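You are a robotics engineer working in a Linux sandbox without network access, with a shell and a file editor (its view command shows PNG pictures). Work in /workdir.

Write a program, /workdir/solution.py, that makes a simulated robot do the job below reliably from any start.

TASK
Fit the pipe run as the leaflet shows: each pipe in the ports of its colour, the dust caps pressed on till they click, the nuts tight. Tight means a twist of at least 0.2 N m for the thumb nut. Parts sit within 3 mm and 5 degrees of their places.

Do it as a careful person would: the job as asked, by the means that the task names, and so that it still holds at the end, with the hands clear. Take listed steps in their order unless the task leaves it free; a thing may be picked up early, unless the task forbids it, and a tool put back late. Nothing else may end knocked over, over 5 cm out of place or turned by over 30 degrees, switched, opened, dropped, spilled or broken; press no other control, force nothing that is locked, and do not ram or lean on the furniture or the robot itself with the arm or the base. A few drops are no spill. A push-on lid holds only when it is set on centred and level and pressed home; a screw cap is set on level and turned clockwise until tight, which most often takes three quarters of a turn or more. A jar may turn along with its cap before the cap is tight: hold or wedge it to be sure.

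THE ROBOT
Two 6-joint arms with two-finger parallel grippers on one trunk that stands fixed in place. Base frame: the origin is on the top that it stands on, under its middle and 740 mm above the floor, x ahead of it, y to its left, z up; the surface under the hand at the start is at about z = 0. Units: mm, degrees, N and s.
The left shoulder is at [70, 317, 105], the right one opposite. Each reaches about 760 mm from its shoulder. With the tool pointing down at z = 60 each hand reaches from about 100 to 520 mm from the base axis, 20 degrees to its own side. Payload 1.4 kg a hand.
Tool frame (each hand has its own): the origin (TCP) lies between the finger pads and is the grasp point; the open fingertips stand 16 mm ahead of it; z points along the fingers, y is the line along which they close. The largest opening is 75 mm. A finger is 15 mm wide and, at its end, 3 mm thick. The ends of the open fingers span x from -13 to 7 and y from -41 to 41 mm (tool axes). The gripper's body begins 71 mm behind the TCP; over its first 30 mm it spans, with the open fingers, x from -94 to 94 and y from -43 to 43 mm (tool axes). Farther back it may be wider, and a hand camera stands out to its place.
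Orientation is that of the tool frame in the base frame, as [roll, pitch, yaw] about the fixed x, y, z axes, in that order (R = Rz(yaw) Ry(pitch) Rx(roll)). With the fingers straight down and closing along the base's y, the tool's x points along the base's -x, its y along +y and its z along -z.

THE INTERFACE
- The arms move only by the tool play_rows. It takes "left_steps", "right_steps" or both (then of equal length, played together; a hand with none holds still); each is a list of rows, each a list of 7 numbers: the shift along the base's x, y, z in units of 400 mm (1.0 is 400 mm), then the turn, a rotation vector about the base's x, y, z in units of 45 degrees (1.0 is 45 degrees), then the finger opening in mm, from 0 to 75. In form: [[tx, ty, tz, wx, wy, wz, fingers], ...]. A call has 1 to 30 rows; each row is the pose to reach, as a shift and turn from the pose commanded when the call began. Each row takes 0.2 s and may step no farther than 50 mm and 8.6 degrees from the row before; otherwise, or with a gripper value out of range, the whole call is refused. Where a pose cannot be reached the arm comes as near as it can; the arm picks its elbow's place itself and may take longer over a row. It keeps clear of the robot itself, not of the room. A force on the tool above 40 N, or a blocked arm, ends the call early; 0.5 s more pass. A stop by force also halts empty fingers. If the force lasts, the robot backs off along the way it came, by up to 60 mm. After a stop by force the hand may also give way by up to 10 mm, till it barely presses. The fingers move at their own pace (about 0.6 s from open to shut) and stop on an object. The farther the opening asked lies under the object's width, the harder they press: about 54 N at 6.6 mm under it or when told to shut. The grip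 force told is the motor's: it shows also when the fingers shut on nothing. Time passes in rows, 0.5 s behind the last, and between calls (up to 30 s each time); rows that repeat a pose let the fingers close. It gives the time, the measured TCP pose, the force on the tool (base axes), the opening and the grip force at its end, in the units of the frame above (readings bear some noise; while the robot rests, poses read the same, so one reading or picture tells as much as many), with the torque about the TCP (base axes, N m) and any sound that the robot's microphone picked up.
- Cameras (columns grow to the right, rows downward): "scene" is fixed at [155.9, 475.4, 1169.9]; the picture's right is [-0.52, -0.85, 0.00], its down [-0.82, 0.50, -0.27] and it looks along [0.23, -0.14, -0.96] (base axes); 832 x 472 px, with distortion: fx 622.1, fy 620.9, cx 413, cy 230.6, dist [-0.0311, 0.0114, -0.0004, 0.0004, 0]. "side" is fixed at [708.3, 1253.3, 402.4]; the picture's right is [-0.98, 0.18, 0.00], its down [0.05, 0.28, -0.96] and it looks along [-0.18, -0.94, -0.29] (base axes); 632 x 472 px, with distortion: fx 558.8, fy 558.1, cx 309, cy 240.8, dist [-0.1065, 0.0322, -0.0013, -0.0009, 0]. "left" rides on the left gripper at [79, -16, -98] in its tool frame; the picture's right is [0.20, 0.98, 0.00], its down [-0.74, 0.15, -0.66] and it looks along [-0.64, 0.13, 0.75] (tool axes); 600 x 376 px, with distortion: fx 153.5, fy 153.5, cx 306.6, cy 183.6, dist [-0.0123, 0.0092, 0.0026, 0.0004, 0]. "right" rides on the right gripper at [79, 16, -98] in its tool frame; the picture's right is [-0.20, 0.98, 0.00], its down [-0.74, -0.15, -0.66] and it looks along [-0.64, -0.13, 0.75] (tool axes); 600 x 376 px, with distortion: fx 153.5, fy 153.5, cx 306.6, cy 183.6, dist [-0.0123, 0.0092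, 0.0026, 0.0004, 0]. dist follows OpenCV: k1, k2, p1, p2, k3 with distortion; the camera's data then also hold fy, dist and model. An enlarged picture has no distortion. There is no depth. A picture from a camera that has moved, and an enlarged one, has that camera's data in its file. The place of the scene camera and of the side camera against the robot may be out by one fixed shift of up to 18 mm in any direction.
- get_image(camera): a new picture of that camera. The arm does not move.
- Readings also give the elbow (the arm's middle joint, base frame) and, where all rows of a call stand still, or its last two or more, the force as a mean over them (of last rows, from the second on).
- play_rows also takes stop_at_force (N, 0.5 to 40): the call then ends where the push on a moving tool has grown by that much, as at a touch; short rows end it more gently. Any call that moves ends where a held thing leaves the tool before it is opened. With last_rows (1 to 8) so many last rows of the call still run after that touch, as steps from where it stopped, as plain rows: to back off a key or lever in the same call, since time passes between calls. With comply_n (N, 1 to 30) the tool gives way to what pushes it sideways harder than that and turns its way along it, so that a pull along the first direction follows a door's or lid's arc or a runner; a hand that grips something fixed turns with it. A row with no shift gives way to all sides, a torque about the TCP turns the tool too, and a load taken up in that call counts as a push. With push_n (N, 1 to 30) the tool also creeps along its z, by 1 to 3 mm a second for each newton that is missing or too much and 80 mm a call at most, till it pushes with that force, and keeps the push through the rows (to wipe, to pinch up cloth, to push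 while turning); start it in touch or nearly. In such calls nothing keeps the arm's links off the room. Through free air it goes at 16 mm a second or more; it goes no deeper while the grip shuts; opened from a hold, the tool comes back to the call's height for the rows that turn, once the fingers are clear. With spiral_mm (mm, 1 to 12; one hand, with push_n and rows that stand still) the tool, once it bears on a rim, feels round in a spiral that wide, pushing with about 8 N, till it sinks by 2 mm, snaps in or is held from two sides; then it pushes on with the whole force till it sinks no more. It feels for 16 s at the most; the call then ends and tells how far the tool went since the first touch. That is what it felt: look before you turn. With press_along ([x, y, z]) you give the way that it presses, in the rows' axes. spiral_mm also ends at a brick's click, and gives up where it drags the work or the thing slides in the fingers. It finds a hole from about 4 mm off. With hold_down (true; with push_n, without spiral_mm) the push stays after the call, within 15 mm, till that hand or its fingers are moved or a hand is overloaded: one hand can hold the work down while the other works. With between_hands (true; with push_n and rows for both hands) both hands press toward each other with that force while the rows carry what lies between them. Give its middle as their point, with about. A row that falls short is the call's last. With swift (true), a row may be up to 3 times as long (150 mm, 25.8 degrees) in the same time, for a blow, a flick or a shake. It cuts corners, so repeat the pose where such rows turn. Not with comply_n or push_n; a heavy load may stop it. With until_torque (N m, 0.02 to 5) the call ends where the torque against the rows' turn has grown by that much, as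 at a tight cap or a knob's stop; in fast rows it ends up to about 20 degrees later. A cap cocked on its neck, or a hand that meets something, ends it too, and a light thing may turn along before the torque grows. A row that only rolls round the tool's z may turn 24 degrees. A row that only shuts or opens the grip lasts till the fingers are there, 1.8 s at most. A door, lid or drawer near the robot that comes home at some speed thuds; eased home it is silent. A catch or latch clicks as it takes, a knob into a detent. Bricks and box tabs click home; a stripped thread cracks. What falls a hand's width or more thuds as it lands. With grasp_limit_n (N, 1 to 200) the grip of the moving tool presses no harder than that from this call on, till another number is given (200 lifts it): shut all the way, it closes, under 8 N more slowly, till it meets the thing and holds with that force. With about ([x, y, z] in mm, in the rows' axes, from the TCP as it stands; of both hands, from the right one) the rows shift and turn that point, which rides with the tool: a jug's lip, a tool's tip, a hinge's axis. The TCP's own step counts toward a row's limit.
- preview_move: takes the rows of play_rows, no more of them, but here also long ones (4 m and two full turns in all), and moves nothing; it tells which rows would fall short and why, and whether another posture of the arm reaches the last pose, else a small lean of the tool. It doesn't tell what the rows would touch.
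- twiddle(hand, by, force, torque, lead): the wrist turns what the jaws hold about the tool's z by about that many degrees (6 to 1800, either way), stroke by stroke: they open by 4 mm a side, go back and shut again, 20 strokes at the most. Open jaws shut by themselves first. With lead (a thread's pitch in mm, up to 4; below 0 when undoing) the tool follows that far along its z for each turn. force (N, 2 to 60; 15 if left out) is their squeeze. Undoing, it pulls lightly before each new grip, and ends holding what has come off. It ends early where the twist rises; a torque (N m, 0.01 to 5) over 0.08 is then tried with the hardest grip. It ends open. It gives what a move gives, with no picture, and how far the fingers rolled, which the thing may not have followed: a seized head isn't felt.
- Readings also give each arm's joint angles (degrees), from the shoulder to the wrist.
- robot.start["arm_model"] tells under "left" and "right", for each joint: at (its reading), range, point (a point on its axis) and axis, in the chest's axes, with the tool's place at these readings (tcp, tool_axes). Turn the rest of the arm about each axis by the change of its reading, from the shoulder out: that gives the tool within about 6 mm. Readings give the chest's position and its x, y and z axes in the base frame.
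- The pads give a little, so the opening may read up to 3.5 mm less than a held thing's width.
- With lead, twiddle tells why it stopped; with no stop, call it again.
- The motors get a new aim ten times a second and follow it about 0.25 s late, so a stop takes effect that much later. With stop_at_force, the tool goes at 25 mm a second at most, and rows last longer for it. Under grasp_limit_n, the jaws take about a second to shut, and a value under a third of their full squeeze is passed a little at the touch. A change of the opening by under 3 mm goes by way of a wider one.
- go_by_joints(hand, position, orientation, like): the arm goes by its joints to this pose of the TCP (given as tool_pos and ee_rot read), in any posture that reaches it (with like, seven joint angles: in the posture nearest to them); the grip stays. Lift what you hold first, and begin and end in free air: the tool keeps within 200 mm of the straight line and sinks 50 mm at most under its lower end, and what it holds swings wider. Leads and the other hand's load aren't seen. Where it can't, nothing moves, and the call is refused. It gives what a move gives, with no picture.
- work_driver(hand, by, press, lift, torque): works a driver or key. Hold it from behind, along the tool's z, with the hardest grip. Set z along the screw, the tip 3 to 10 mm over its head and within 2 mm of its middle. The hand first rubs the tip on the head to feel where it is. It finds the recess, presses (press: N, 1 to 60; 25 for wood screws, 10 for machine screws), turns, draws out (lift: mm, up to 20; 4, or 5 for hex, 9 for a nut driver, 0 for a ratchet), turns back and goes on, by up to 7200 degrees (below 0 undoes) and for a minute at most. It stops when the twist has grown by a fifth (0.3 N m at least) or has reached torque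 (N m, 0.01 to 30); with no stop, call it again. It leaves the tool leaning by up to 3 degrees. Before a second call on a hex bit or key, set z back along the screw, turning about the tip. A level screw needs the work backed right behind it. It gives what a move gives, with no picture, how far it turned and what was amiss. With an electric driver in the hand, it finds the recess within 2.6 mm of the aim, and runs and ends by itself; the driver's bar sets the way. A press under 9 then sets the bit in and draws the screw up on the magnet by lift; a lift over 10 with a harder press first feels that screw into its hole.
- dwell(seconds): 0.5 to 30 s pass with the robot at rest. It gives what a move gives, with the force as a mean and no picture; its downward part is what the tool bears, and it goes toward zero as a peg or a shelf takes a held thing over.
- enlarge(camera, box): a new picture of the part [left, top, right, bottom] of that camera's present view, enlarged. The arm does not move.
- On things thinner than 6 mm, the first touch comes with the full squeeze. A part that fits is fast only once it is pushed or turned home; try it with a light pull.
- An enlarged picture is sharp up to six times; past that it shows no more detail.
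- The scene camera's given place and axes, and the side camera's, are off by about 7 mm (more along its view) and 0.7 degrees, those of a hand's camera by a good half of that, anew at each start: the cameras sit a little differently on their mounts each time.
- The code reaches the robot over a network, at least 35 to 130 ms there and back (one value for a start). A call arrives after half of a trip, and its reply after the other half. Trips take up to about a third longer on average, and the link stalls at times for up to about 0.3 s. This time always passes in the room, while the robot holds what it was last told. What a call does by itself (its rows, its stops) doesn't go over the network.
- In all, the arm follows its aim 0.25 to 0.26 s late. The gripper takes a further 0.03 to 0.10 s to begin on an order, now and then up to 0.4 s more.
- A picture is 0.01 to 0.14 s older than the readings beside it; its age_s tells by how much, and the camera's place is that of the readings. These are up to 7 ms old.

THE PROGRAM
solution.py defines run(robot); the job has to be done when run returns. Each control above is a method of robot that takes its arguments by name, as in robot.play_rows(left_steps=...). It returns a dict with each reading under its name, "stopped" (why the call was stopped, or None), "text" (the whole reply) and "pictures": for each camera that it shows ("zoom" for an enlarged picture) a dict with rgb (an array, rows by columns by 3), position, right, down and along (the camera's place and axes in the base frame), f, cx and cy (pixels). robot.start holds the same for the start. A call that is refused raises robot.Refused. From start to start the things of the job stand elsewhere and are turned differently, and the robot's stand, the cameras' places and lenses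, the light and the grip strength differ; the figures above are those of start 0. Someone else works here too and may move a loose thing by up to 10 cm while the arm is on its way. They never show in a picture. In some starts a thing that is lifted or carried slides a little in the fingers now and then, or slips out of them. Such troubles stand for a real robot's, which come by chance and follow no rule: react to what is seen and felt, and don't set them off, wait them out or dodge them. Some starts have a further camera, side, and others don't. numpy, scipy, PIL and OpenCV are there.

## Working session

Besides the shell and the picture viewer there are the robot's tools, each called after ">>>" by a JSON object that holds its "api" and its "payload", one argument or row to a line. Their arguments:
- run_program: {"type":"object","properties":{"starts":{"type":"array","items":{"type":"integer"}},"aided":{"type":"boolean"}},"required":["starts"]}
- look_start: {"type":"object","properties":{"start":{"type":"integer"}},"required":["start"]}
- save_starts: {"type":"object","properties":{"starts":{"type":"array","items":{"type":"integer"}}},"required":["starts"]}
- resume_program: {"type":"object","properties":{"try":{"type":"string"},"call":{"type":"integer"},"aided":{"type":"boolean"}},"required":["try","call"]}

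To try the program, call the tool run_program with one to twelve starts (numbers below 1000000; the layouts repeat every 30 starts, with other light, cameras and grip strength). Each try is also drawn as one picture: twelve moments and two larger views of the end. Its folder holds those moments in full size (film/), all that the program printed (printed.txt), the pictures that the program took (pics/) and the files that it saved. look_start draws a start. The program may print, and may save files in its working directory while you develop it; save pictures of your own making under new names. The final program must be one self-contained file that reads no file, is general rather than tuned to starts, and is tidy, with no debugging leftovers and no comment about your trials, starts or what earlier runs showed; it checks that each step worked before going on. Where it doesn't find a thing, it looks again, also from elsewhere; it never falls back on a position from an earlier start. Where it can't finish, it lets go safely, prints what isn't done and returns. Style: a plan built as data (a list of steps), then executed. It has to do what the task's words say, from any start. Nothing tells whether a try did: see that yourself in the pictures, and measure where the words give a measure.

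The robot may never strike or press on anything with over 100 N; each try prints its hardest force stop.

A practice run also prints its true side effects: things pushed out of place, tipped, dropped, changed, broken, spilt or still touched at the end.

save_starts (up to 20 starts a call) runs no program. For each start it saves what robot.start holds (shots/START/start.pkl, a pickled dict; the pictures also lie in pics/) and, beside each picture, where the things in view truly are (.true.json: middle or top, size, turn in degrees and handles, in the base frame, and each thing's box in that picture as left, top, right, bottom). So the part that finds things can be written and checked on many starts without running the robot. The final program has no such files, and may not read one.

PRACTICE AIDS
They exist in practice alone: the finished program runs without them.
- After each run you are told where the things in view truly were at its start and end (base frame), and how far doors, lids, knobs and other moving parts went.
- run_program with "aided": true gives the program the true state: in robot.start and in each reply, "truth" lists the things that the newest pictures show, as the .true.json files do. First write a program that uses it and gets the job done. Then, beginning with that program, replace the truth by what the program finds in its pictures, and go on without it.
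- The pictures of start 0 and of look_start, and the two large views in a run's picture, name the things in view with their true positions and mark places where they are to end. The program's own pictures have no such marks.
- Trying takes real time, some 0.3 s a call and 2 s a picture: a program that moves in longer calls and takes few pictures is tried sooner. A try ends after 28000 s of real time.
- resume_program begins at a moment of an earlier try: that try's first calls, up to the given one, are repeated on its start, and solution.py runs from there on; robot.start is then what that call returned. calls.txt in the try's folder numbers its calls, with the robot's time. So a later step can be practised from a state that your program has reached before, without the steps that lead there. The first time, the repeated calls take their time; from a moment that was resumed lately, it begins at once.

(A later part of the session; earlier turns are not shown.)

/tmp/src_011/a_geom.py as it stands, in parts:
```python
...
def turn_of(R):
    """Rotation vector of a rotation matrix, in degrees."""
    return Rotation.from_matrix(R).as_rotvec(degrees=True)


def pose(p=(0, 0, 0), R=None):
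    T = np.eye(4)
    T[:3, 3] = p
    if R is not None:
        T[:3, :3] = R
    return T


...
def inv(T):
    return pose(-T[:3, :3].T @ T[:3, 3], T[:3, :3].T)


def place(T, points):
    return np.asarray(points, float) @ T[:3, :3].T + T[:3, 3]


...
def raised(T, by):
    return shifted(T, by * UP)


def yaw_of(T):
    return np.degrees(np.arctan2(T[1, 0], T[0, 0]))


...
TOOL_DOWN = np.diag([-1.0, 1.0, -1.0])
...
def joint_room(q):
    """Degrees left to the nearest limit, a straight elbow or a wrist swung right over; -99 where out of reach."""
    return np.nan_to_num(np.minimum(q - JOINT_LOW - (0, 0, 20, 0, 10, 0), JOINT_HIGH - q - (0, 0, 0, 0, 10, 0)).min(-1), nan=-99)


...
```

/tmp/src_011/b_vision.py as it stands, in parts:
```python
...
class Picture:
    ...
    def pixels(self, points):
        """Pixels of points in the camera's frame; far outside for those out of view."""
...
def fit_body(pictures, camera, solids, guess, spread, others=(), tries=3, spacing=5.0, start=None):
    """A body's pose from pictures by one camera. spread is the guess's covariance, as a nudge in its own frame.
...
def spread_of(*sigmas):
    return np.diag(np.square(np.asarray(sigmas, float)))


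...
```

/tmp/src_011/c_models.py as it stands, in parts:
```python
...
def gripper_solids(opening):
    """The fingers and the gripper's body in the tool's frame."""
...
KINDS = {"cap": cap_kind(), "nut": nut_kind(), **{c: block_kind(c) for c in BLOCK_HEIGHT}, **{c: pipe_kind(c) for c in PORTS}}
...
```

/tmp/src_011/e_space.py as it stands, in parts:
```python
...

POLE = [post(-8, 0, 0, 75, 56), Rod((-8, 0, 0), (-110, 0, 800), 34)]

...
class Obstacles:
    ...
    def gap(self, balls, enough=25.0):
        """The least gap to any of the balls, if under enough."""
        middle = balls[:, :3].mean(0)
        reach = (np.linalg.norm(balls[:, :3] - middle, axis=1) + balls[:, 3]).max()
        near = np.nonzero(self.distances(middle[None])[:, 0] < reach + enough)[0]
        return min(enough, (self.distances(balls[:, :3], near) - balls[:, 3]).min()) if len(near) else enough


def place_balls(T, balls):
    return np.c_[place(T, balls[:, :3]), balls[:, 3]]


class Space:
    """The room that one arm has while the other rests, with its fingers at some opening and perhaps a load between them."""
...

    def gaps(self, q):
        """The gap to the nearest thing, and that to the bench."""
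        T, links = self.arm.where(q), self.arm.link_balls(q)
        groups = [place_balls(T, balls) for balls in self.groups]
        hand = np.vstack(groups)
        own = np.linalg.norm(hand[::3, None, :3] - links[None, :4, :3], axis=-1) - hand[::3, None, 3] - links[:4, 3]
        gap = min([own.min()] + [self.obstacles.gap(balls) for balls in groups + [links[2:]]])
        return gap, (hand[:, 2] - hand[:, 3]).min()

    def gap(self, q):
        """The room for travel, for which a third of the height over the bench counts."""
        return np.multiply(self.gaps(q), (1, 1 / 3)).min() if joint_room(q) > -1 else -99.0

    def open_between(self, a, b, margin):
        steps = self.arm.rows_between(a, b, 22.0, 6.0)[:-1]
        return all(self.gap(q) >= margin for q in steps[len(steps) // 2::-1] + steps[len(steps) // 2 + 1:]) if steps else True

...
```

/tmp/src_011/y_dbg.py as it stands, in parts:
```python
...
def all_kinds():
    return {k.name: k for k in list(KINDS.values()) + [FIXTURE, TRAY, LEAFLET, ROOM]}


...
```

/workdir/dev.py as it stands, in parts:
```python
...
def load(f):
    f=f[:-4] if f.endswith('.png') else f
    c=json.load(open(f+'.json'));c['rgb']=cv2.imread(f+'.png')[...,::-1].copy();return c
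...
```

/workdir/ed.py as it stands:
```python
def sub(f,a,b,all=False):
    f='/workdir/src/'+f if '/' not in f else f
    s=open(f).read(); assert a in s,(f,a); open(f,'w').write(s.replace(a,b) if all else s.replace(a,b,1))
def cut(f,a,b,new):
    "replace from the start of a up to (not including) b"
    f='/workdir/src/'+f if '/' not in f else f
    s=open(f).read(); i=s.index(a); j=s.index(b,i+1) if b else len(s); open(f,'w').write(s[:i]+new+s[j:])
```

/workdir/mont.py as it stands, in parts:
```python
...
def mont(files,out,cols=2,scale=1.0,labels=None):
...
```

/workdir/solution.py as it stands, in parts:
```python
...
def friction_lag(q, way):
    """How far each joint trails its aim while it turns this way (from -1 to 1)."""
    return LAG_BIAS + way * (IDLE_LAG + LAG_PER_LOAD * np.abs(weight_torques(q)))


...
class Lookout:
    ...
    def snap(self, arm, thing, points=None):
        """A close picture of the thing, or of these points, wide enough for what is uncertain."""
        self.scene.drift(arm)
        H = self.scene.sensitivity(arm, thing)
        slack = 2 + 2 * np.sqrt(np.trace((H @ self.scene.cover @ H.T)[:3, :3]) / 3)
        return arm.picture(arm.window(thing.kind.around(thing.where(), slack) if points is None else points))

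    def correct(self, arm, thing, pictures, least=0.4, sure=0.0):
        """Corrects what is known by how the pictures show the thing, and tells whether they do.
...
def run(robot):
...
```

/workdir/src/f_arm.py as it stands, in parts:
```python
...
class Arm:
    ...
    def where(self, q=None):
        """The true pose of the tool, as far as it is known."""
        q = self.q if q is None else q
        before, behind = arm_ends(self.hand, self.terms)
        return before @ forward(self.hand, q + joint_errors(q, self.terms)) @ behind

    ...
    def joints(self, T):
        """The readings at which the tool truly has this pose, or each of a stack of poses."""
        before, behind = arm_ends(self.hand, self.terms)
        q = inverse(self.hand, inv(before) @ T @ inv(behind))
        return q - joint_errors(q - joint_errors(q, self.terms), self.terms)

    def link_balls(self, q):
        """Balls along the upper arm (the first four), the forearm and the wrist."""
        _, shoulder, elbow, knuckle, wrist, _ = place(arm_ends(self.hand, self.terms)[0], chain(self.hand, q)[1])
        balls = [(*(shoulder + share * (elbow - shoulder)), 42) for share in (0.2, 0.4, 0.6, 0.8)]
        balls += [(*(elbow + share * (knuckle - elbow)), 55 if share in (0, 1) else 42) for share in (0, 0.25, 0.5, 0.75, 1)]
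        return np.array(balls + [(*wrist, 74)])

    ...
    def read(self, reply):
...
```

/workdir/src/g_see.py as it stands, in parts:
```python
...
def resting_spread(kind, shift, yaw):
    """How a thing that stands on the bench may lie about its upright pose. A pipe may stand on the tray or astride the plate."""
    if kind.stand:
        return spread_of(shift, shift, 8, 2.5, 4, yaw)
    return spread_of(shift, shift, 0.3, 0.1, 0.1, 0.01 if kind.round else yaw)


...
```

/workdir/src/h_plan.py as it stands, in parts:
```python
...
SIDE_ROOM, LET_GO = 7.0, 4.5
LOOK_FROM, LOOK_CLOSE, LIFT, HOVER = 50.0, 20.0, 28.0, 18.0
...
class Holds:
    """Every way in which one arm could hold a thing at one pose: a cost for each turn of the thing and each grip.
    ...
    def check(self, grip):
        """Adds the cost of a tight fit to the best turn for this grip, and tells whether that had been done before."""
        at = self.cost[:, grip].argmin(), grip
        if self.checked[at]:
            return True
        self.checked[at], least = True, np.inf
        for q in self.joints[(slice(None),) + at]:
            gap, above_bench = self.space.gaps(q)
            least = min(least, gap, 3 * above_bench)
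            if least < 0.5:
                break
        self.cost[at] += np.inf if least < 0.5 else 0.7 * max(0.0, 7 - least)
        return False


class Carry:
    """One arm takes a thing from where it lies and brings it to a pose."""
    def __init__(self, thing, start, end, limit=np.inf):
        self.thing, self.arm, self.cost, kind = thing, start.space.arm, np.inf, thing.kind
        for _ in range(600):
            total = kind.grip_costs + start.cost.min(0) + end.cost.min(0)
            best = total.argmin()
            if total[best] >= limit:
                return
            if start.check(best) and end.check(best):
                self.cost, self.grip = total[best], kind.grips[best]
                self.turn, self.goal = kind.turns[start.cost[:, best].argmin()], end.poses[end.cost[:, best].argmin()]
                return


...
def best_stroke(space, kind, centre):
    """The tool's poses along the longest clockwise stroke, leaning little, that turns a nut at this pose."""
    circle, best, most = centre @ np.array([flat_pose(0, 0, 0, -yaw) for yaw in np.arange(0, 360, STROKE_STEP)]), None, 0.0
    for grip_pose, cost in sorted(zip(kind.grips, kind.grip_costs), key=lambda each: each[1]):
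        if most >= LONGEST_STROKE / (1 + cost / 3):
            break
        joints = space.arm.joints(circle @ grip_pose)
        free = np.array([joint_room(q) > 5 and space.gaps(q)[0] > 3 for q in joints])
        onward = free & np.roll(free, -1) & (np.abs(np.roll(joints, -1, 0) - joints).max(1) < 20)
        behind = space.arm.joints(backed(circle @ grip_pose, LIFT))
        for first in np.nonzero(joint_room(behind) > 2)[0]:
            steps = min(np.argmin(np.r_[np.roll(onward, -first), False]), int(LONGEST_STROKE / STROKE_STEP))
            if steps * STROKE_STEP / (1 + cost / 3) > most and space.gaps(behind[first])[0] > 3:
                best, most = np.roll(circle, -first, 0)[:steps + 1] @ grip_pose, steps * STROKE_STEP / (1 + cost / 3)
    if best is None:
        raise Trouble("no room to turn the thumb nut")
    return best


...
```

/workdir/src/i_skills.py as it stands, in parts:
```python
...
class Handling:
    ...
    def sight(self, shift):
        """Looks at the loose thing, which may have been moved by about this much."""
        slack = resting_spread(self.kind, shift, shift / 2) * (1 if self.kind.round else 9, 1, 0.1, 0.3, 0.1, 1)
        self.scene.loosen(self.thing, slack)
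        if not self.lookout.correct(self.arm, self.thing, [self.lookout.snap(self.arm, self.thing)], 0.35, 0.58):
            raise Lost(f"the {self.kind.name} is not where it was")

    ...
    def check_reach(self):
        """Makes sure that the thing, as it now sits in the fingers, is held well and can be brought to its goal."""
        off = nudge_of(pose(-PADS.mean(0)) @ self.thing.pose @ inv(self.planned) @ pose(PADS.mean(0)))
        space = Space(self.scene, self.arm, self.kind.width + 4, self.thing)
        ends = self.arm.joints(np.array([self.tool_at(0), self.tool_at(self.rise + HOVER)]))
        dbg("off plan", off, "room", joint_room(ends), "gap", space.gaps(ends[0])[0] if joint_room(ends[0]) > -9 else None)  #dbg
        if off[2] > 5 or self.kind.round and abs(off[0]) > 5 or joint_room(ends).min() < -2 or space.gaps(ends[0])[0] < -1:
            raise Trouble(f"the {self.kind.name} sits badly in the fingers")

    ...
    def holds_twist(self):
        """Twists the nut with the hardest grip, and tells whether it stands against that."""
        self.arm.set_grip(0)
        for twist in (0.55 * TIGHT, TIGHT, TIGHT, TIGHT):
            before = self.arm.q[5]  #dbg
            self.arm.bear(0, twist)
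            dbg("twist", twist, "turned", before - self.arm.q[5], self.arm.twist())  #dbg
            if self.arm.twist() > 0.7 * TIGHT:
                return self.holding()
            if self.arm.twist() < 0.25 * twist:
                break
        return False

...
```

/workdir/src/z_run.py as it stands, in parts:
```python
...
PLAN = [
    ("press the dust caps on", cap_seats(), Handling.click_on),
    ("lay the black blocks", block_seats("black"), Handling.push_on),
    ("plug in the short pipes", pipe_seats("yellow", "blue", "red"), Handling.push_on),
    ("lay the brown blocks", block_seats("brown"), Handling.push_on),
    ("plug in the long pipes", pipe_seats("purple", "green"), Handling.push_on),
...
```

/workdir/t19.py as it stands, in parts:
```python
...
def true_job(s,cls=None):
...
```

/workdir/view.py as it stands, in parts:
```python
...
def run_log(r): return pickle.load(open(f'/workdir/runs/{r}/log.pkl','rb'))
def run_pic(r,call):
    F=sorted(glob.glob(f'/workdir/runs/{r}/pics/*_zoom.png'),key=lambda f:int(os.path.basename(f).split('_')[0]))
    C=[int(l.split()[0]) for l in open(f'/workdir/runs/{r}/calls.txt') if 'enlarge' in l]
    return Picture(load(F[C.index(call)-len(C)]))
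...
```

```bash
cd /workdir && cat > t29.py <<'E'
from t19 import *
exec(open('src/z_run.py').read())
for s in map(int,sys.argv[1:]):
    job=true_job(s);S=[seat for _,seats,_ in PLAN for seat in seats]
    for seat in S[:-4]:
        L=[p for p in job.parts if p.kind is seat.kind and p.parent is None]
        if L: L[0].pose,L[0].parent=seat.pose,job.fixture
    N=[p for p in job.parts if p.kind is KINDS['nut']];out=[]
    for k,seat in enumerate(S[-4:]):
        for others in (0,1):
            for j in range(4): N[j].pose,N[j].parent=(S[-4+j].pose if others or j==k else pose((2000,0,0))),job.fixture
            t=''
            for arm in job.arms:
                sp=Space(job.scene,arm,35,N[k]);H=Holds(sp,seat.kind,seat.kind.grips,job.fixture.where()@seat.pose,seat.rise+HOVER,LIFT,True,seat.rolls)
                n=np.isfinite(H.cost).sum();c=Carry(N[k],H,H)
                try: st=len(best_stroke(sp,seat.kind,raised(job.fixture.where()@seat.pose,3.5)))
                except Trouble: st=0
                t+=f' {arm.hand[0]}{n}:{c.cost:.0f}/s{st}'
            out.append(t)
    print(s,job.fixture.where()[:2,3].round(),'|'.join(out))
E
python3 t29.py 7 0 3
```

```text
7 [306. 279.]  l168:6/s27 r0:inf/s0| l168:6/s27 r0:inf/s0| l163:6/s27 r0:inf/s0| l163:6/s27 r0:inf/s0| l204:4/s27 r0:inf/s0| l204:4/s27 r0:inf/s0| l205:4/s27 r0:inf/s0| l205:4/s27 r0:inf/s0
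0 [485. 334.]  l14:10/s15 r0:inf/s0| l14:10/s15 r0:inf/s0| l54:8/s19 r0:inf/s0| l54:8/s19 r0:inf/s0| l55:8/s19 r0:inf/s0| l55:8/s19 r0:inf/s0| l127:5/s27 r0:inf/s0| l127:5/s27 r0:inf/s0
3 [ 306. -221.]  l0:inf/s4 r154:6/s27| l0:inf/s4 r154:6/s27| l0:inf/s0 r167:6/s27| l0:inf/s0 r167:6/s27| l9:10/s13 r203:4/s27| l9:10/s13 r203:4/s27| l0:inf/s0 r203:3/s27| l0:inf/s0 r203:3/s27
```

```bash
cd /workdir && cat > t29.py <<'E'
# parts that no arm can pick up
from t19 import *
for s in map(int,sys.argv[1:]):
    job=true_job(s);F=inv(job.fixture.where())
    for p in job.parts:
        t=[];best=np.inf
        for arm in job.arms:
            sp=Space(job.scene,arm,p.kind.width+2*SIDE_ROOM,p);H=Holds(sp,p.kind,p.kind.grips,p.where());n=np.isfinite(H.cost).sum();c=Carry(p,H,H);best=min(best,c.cost)
            t.append(f'{arm.hand[0]}{n}:{c.cost:.0f}')
        if best>14: print(s,p.kind.name,p.where()[:2,3].round(),(F@p.where())[:2,3].round(),t,flush=True)
E
(python3 t29.py 0 1 2 3 4 5 6 7 8 9 > /tmp/a.txt & python3 t29.py 10 11 12 13 14 15 16 17 18 19 > /tmp/b.txt; wait; cat /tmp/a.txt /tmp/b.txt)
```

```text
0 blue pipe [707. 506.] [-278.   36.] ['l361:23', 'r0:inf']
0 green pipe [786. 585.] [-390.   36.] ['l45:inf', 'r0:inf']
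0 purple pipe [759. 559.] [-353.   35.] ['l107:14', 'r0:inf']
1 brown block [419. 230.] [ 49. 112.] ['l727:inf', 'r6:inf']
2 brown block [ 544. -615.] [394. 238.] ['l0:inf', 'r93:16']
7 thumb nut [155. 277.] [   2. -151.] ['l481:inf', 'r6:inf']
17 black block [419.  15.] [ 64. 112.] ['l224:21', 'r273:19']
18 brown block [ 508. -729.] [508. 201.] ['l0:inf', 'r53:15']
```

```bash
cd /workdir && cat > t30.py <<'E'
from t19 import *
ims=[]
for s,name,at in ((7,'thumb nut',(155,277)),(1,'brown block',(419,230)),(17,'black block',(419,15))):
    job=true_job(s);p=min([p for p in job.parts if p.kind.name==name],key=lambda p:np.linalg.norm(p.where()[:2,3]-at));rows=[]
    for arm in job.arms:
        sp=Space(job.scene,arm,p.kind.width+2*SIDE_ROOM,p);H=Holds(sp,p.kind,p.kind.grips,p.where())
        for i,j in np.argwhere(np.isfinite(H.cost)):
            g=[]
            for q in H.joints[:,i,j]:
                T=arm.where(q);links=arm.link_balls(q);G=[place_balls(T,b) for b in sp.groups];hand=np.vstack(G)
                own=(np.linalg.norm(hand[::3,None,:3]-links[None,:4,:3],axis=-1)-hand[::3,None,3]-links[:4,3]).min()
                g.append([own]+[sp.obstacles.gap(b) for b in G+[links[2:]]]+[3*(hand[:,2]-hand[:,3]).min()])
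            g=np.array(g).min(0);rows.append((g.min(),arm.hand,turn_of(p.kind.grips[j][:3,:3]@TOOL_DOWN).round(),p.kind.grips[j][0,3].round(),g,H.joints[0,i,j].round()))
    print(s,name,yaw_of(inv(job.fixture.where())@p.where()).round())
    for r in sorted(rows,key=lambda r:-r[0])[:3]: print('  ',r[1:])
    P=Picture(load(f'shots/{s}/pics/000_scene'));u,v=P.pixels(place(inv(P.given),p.where()[:3,3])).astype(int)
    ims.append(cv2.resize(np.pad(P.rgb,((70,70),(90,90),(0,0)))[v:v+140,u:u+180,::-1],None,fx=2.3,fy=2.3,interpolation=cv2.INTER_CUBIC))
mont(ims,'v/a.png',3,1,['7','1','17'])
E
python3 t30.py
```

```text
7 thumb nut -4.0
   ('left', array([ 0., 36.,  0.]), np.float64(5.0), array([-1.02, 10.86, -0.7 , 25.  , 13.5 ]), array([-62.,   4., 144.,  64.,  18., -28.]))
   ('left', array([ 0., 32.,  0.]), np.float64(5.0), array([ 1.82, 10.2 , -1.67, 25.  , 13.5 ]), array([-60.,  -1., 145.,  64.,  17., -30.]))
   ('left', array([0., 4., 0.]), np.float64(1.0), array([23.43, 13.78, -2.53, 16.45, 13.5 ]), array([  5., -25., 149.,  60.,  -2.,  31.]))
1 brown block -1.0
   ('left', array([16., 24.,  3.]), np.float64(-24.0), array([181.62,   1.46,   6.57,  19.76,  11.34]), array([  2.,  39.,  84.,  74., -23.,  87.]))
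   ('left', array([16., 32.,  4.]), np.float64(-51.0), array([188.15,   1.46,   2.98,  15.47,  11.34]), array([  1.,  39.,  88.,  70., -31.,  88.]))
   ('left', array([16., 24.,  3.]), np.float64(-52.0), array([187.04,   1.46,   6.99,  20.15,  11.34]), array([ -2.,  39.,  85.,  72., -24.,  91.]))
17 black block -175.0
   ('left', array([-23., -32.,   7.]), np.float64(-61.0), array([171.91,   3.82,  11.59,  13.61,   3.18]), array([-21.,  46.,  66.,  73., -39., -59.]))
   ('left', array([24., 24.,  5.]), np.float64(60.0), array([182.7 ,   3.82,  11.42,  13.37,   3.18]), array([-15.,  43.,  80.,  72., -31., 112.]))
   ('left', array([-23., -32.,   7.]), np.float64(-33.0), array([168.16,   3.82,   9.49,  11.74,   3.18]), array([-24.,  49.,  61.,  73., -40., -55.]))
```

View /workdir/v/a.png

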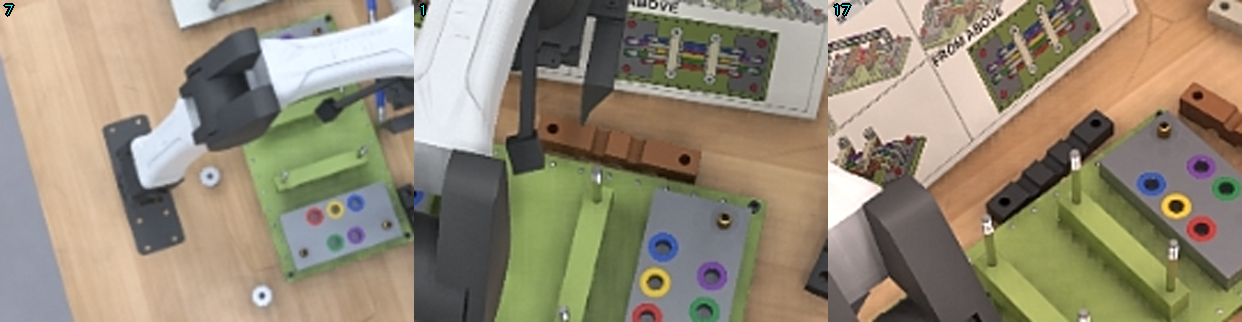

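```bash
cd /workdir && python3 - <<'E'
from ed import *
f='e_space.py'
cut(f,'    def gaps(self, q):','    def open_between','''    def gaps(self, q):
        """The room around the fingers, that around the rest of the arm with its load, and the height over the bench."""
        T, links = self.arm.where(q), self.arm.link_balls(q)
        fingers, *rest = [place_balls(T, balls) for balls in self.groups]
        hand = np.vstack([fingers] + rest)
        own = np.linalg.norm(hand[::3, None, :3] - links[None, :4, :3], axis=-1) - hand[::3, None, 3] - links[:4, 3]
        bulk = min([own.min()] + [self.obstacles.gap(balls) for balls in rest + [links[2:]]])
        return np.array([self.obstacles.gap(fingers), bulk, (hand[:, 2] - hand[:, 3]).min()])

    def gap(self, q):
        """The room for travel, for which a third of the height over the bench counts."""
        return (self.gaps(q) * (1, 1, 1 / 3)).min() if joint_room(q) > -1 else -99.0

''')
sub(f,'POLE = [','BULK_ALLOWANCE = np.array([0.0, 5.0, 0.0])\nPOLE = [')
f='h_plan.py'
cut(f,'        self.checked[at], least = True','        return False','''        self.checked[at], least = True, np.inf
        for q in self.joints[(slice(None),) + at]:
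            gaps = self.space.gaps(q) * (1, 1, 3)
            least = min(least, gaps.min())
            if (gaps + BULK_ALLOWANCE).min() < 0.5:
                least = -np.inf
                break
        self.cost[at] += 0.7 * max(0.0, 7 - least) + 2 * max(0.0, -least)
''')
sub(f,'        for _ in range(600):\n            total','        while True:\n            total')
sub(f,'space.gaps(q)[0] > 3','space.gaps(q).min() > 3')
sub(f,'space.gaps(behind[first])[0] > 3','space.gaps(behind[first]).min() > 3')
f='i_skills.py'
sub(f,'"gap", space.gaps(ends[0])[0] if','"gap", space.gaps(ends[0]) if')
sub(f,'''        if off[2] > 5 or self.kind.round and abs(off[0]) > 5 or joint_room(ends).min() < -2 or space.gaps(ends[0])[0] < -1:
''','''        loosely = off[2] > 5 or self.kind.round and abs(off[0]) > 5
        if loosely or joint_room(ends).min() < -2 or (space.gaps(ends[0]) + BULK_ALLOWANCE).min() < -1.5:
''')
E
(python3 t19.py 1 7 17 10 11 12 > /tmp/a.txt & python3 t19.py 13 14 15 16 19 9 > /tmp/b.txt; wait; cat /tmp/a.txt /tmp/b.txt)
```

```text
1 18s dus:l11(0,-32) bla:l3 bla:l3 yel:l2 blu:l3 red:l4 bro:r1>l3 bro:l18(16,16)>l3 pur:l4 gre:l4 cre:l4 cre:l5 thu:l6(0,-16)s27 thu:l6s27 thu:l12(0,-32)s27 thu:r2>l3s27
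7 22s dus:l8(0,-24) bla:l3 bla:l5 yel:l3 blu:l3 red:l6(8,-16) bro:l5(0,-12) bro:r2>l3 pur:l4 gre:l4 cre:l5 cre:l6(0,-20) thu:l4s27 thu:l6(0,-16)s27 thu:r1>l3s27 thu:l19s27
17 19s dus:l3 bla:r1>l3 bla:r14(8,-24)>l4(0,-12) yel:l2 blu:l3 red:l3 bro:l8(0,-32) bro:r5>l4(0,-12) pur:l2 gre:l2 cre:r11(0,-32) cre:r6(0,-24) thu:l5s27 thu:r6(0,-20)s17 thu:r6(0,-20)s18 thu:r5(0,-12)s22
10 16s dus:r5 bla:r3 bla:r11(0,-32) yel:l8(0,-32) blu:r5 red:r8(0,-24) bro:r3 bro:r4 pur:l5(0,-24) gre:l5(0,-24) cre:r4 cre:r5 thu:r4s27 thu:r4s27 thu:r4s27 thu:r5(0,-20)s27
11 22s dus:l3 bla:l3 bla:l5(0,-12) yel:l6 blu:l5 red:l15(8,-32) bro:l3 bro:l4 pur:l7 gre:l9(24,0) cre:l5 cre:l6(0,-16) thu:l5s27 thu:l5(0,-12)s27 thu:l7s27 thu:l12(0,-32)s27
12 15s dus:l5 bla:l6(0,-12) bla:r2>l4 yel:l3 blu:l3 red:l5(0,-16) bro:l6(0,-20) bro:r10(0,24) pur:l2 gre:l2 cre:l4 cre:r2>l5 thu:l4s27 thu:r8(0,-32)s12 thu:r4(0,-16)>l3s27 thu:r8(0,-24)s17
13 14s dus:l7 bla:l4 bla:l5(0,-12) yel:l2 blu:l3 red:l8(0,-24) bro:l4(0,-12) bro:r4(0,-12)>l3 pur:l2 gre:l2 cre:r1>l4 cre:r12(0,24) thu:l5(0,-12)s27 thu:r8(0,-32)s12 thu:r1>l3s27 thu:r8(0,-24)s17
14 26s dus:r5(0,-12) bla:r4 bla:r5 yel:l5(0,-16) blu:l5(-48,0)>r3 red:l5 bro:r4(0,-12) bro:r4 pur:l3(0,-16) gre:l3(0,-16) cre:r5 cre:r6(0,-16) thu:r4(0,-12)s25 thu:r4s27 thu:r4s27 thu:r4s27
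15 16s dus:l7 bla:l2 bla:r1>l3 yel:l6 blu:l5(16,0) red:l4 bro:l3 bro:l6(0,-20) pur:l4 gre:l4 cre:l5 cre:r2>l4 thu:l4s27 thu:l5s27 thu:l7(0,12)s27 thu:l10(0,-32)s27
16 16s dus:r1>l3 bla:l5 bla:r6(0,-20) yel:l5 blu:l3 red:l3 bro:r9(0,24) bro:r5(0,-20) pur:l2 gre:l2 cre:r11(0,20) cre:r6(0,-24) thu:l6(0,-12)s27 thu:r6(0,-20)s17 thu:r7(0,-20)s18 thu:r6s22
19 15s dus:r2>l3 bla:l9(0,-12) bla:r6(0,-20) yel:l2 blu:l3 red:l3 bro:l4 bro:r6(0,-24) pur:l2 gre:l2 cre:l9(0,-28) cre:r7(0,-24) thu:r8(0,-32)s13 thu:r6(0,-20)s17 thu:r6(0,-20)s18 thu:r5(0,-12)s22
9 20s dus:r1>l3 bla:l9(0,-32) bla:r8(0,-28) yel:l2 blu:l13(-8,-24) red:l3 bro:r1>l4 bro:r8(0,-32) pur:l2 gre:l2 cre:l4 cre:r7(0,-32) thu:l6(0,-16)s27 thu:l7(0,-32)s26 thu:l6s27 thu:r6(0,-16)s18
```

```bash
cd /workdir && cat > t31.py <<'E'
# pre-grasp fits again with the present models: true pose, and guesses displaced so far that the thing is elsewhere
from view import *
K=all_kinds();out={}
for s in (2,4,6,8):
    r=f'011_start{s}';last=None
    for n in run_log(r)['notes']:
        if n['tag']=='correct' and n['kind'] not in('base plate','tray','leaflet','fingers') and n['width']>K[n['kind']].width+11:
            k=K[n['kind']];p=run_pic(r,n['pics'][0]);o=[(K[a].solids,T) for a,T in n['others'] if a!='room']+[(gripper_solids(n['width']),n['tool'])]
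            sp=resting_spread(k,3,1.5)*(1 if k.round else 9,1,.1,.3,.1,1)+spread_of(1.5,1.5,1.5,.3,.3,.3)
            row=[]
            for d in ((0,0),(22,0),(-35,0),(0,25)):
                f=fit_body([p],n['camera'],k.solids,n['pose']@pose((*d,0)),sp,o);e=np.linalg.norm(f.pose[:3,3]-n['pose'][:3,3])
                row.append(f.support if (e<4)==(d==(0,0)) else np.nan)
            out.setdefault(n['kind'].split()[-1] if 'pipe' in n['kind'] else n['kind'],[]).append(row)
for k,v in out.items():
    v=np.array(v);print(k,len(v),'true min/med',np.nanmin(v[:,0]).round(2),np.nanmedian(v[:,0]).round(2),'nan',np.isnan(v).sum(0),'false max',np.nan_to_num(v[:,1:]).max(0))
E
python3 t31.py
```

```text
dust cap 26 true min/med 0.68 0.78 nan [0 0 0 0] false max [0.07 0.03 0.13]
black block 10 true min/med 0.63 0.71 nan [ 0 10  7  0] false max [0.   0.45 0.14]
pipe 24 true min/med 0.65 0.79 nan [ 0 24 21  0] false max [0.   0.66 0.49]
brown block 13 true min/med 0.51 0.63 nan [ 0 13  8  0] false max [0.   0.3  0.27]
cream block 8 true min/med 0.72 0.74 nan [0 8 3 0] false max [0.   0.43 0.08]
thumb nut 8 true min/med 0.62 0.62 nan [0 0 0 0] false max [0.11 0.08 0.12]
```

```bash
cd /workdir && python3 - <<'E'
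from ed import *
sub('i_skills.py','''        if not self.lookout.correct(self.arm, self.thing, [self.lookout.snap(self.arm, self.thing)], 0.35, 0.58):
''','''        pictures = [self.lookout.snap(self.arm, self.thing)]
        if not self.lookout.correct(self.arm, self.thing, pictures, 0.35, 0.7 if self.kind.stand else 0.56):
''')
E
python3 build.py && (python3 t21.py 0 > /tmp/a.txt & python3 t21.py 17 > /tmp/b.txt; wait; cat /tmp/a.txt /tmp/b.txt); python3 mock.py 2 | tail -5; python3 -m pyflakes solution.py 2>&1 | head
```

```text
2180 lines
0 1710.000000000176 840 49.45803165435791 []
17 1689.2000000001724 799 40.67890214920044 []
Stopped, since the left camera does not show the fingers.
Not done: press the dust caps on; lay the black blocks; plug in the short pipes; lay the brown blocks; plug in the long pipes; lay the cream blocks; tighten the thumb nuts.
0 7.6000000000000005 2 0 0
2 7.6000000000000005 6
python3.13: No module named pyflakes
```

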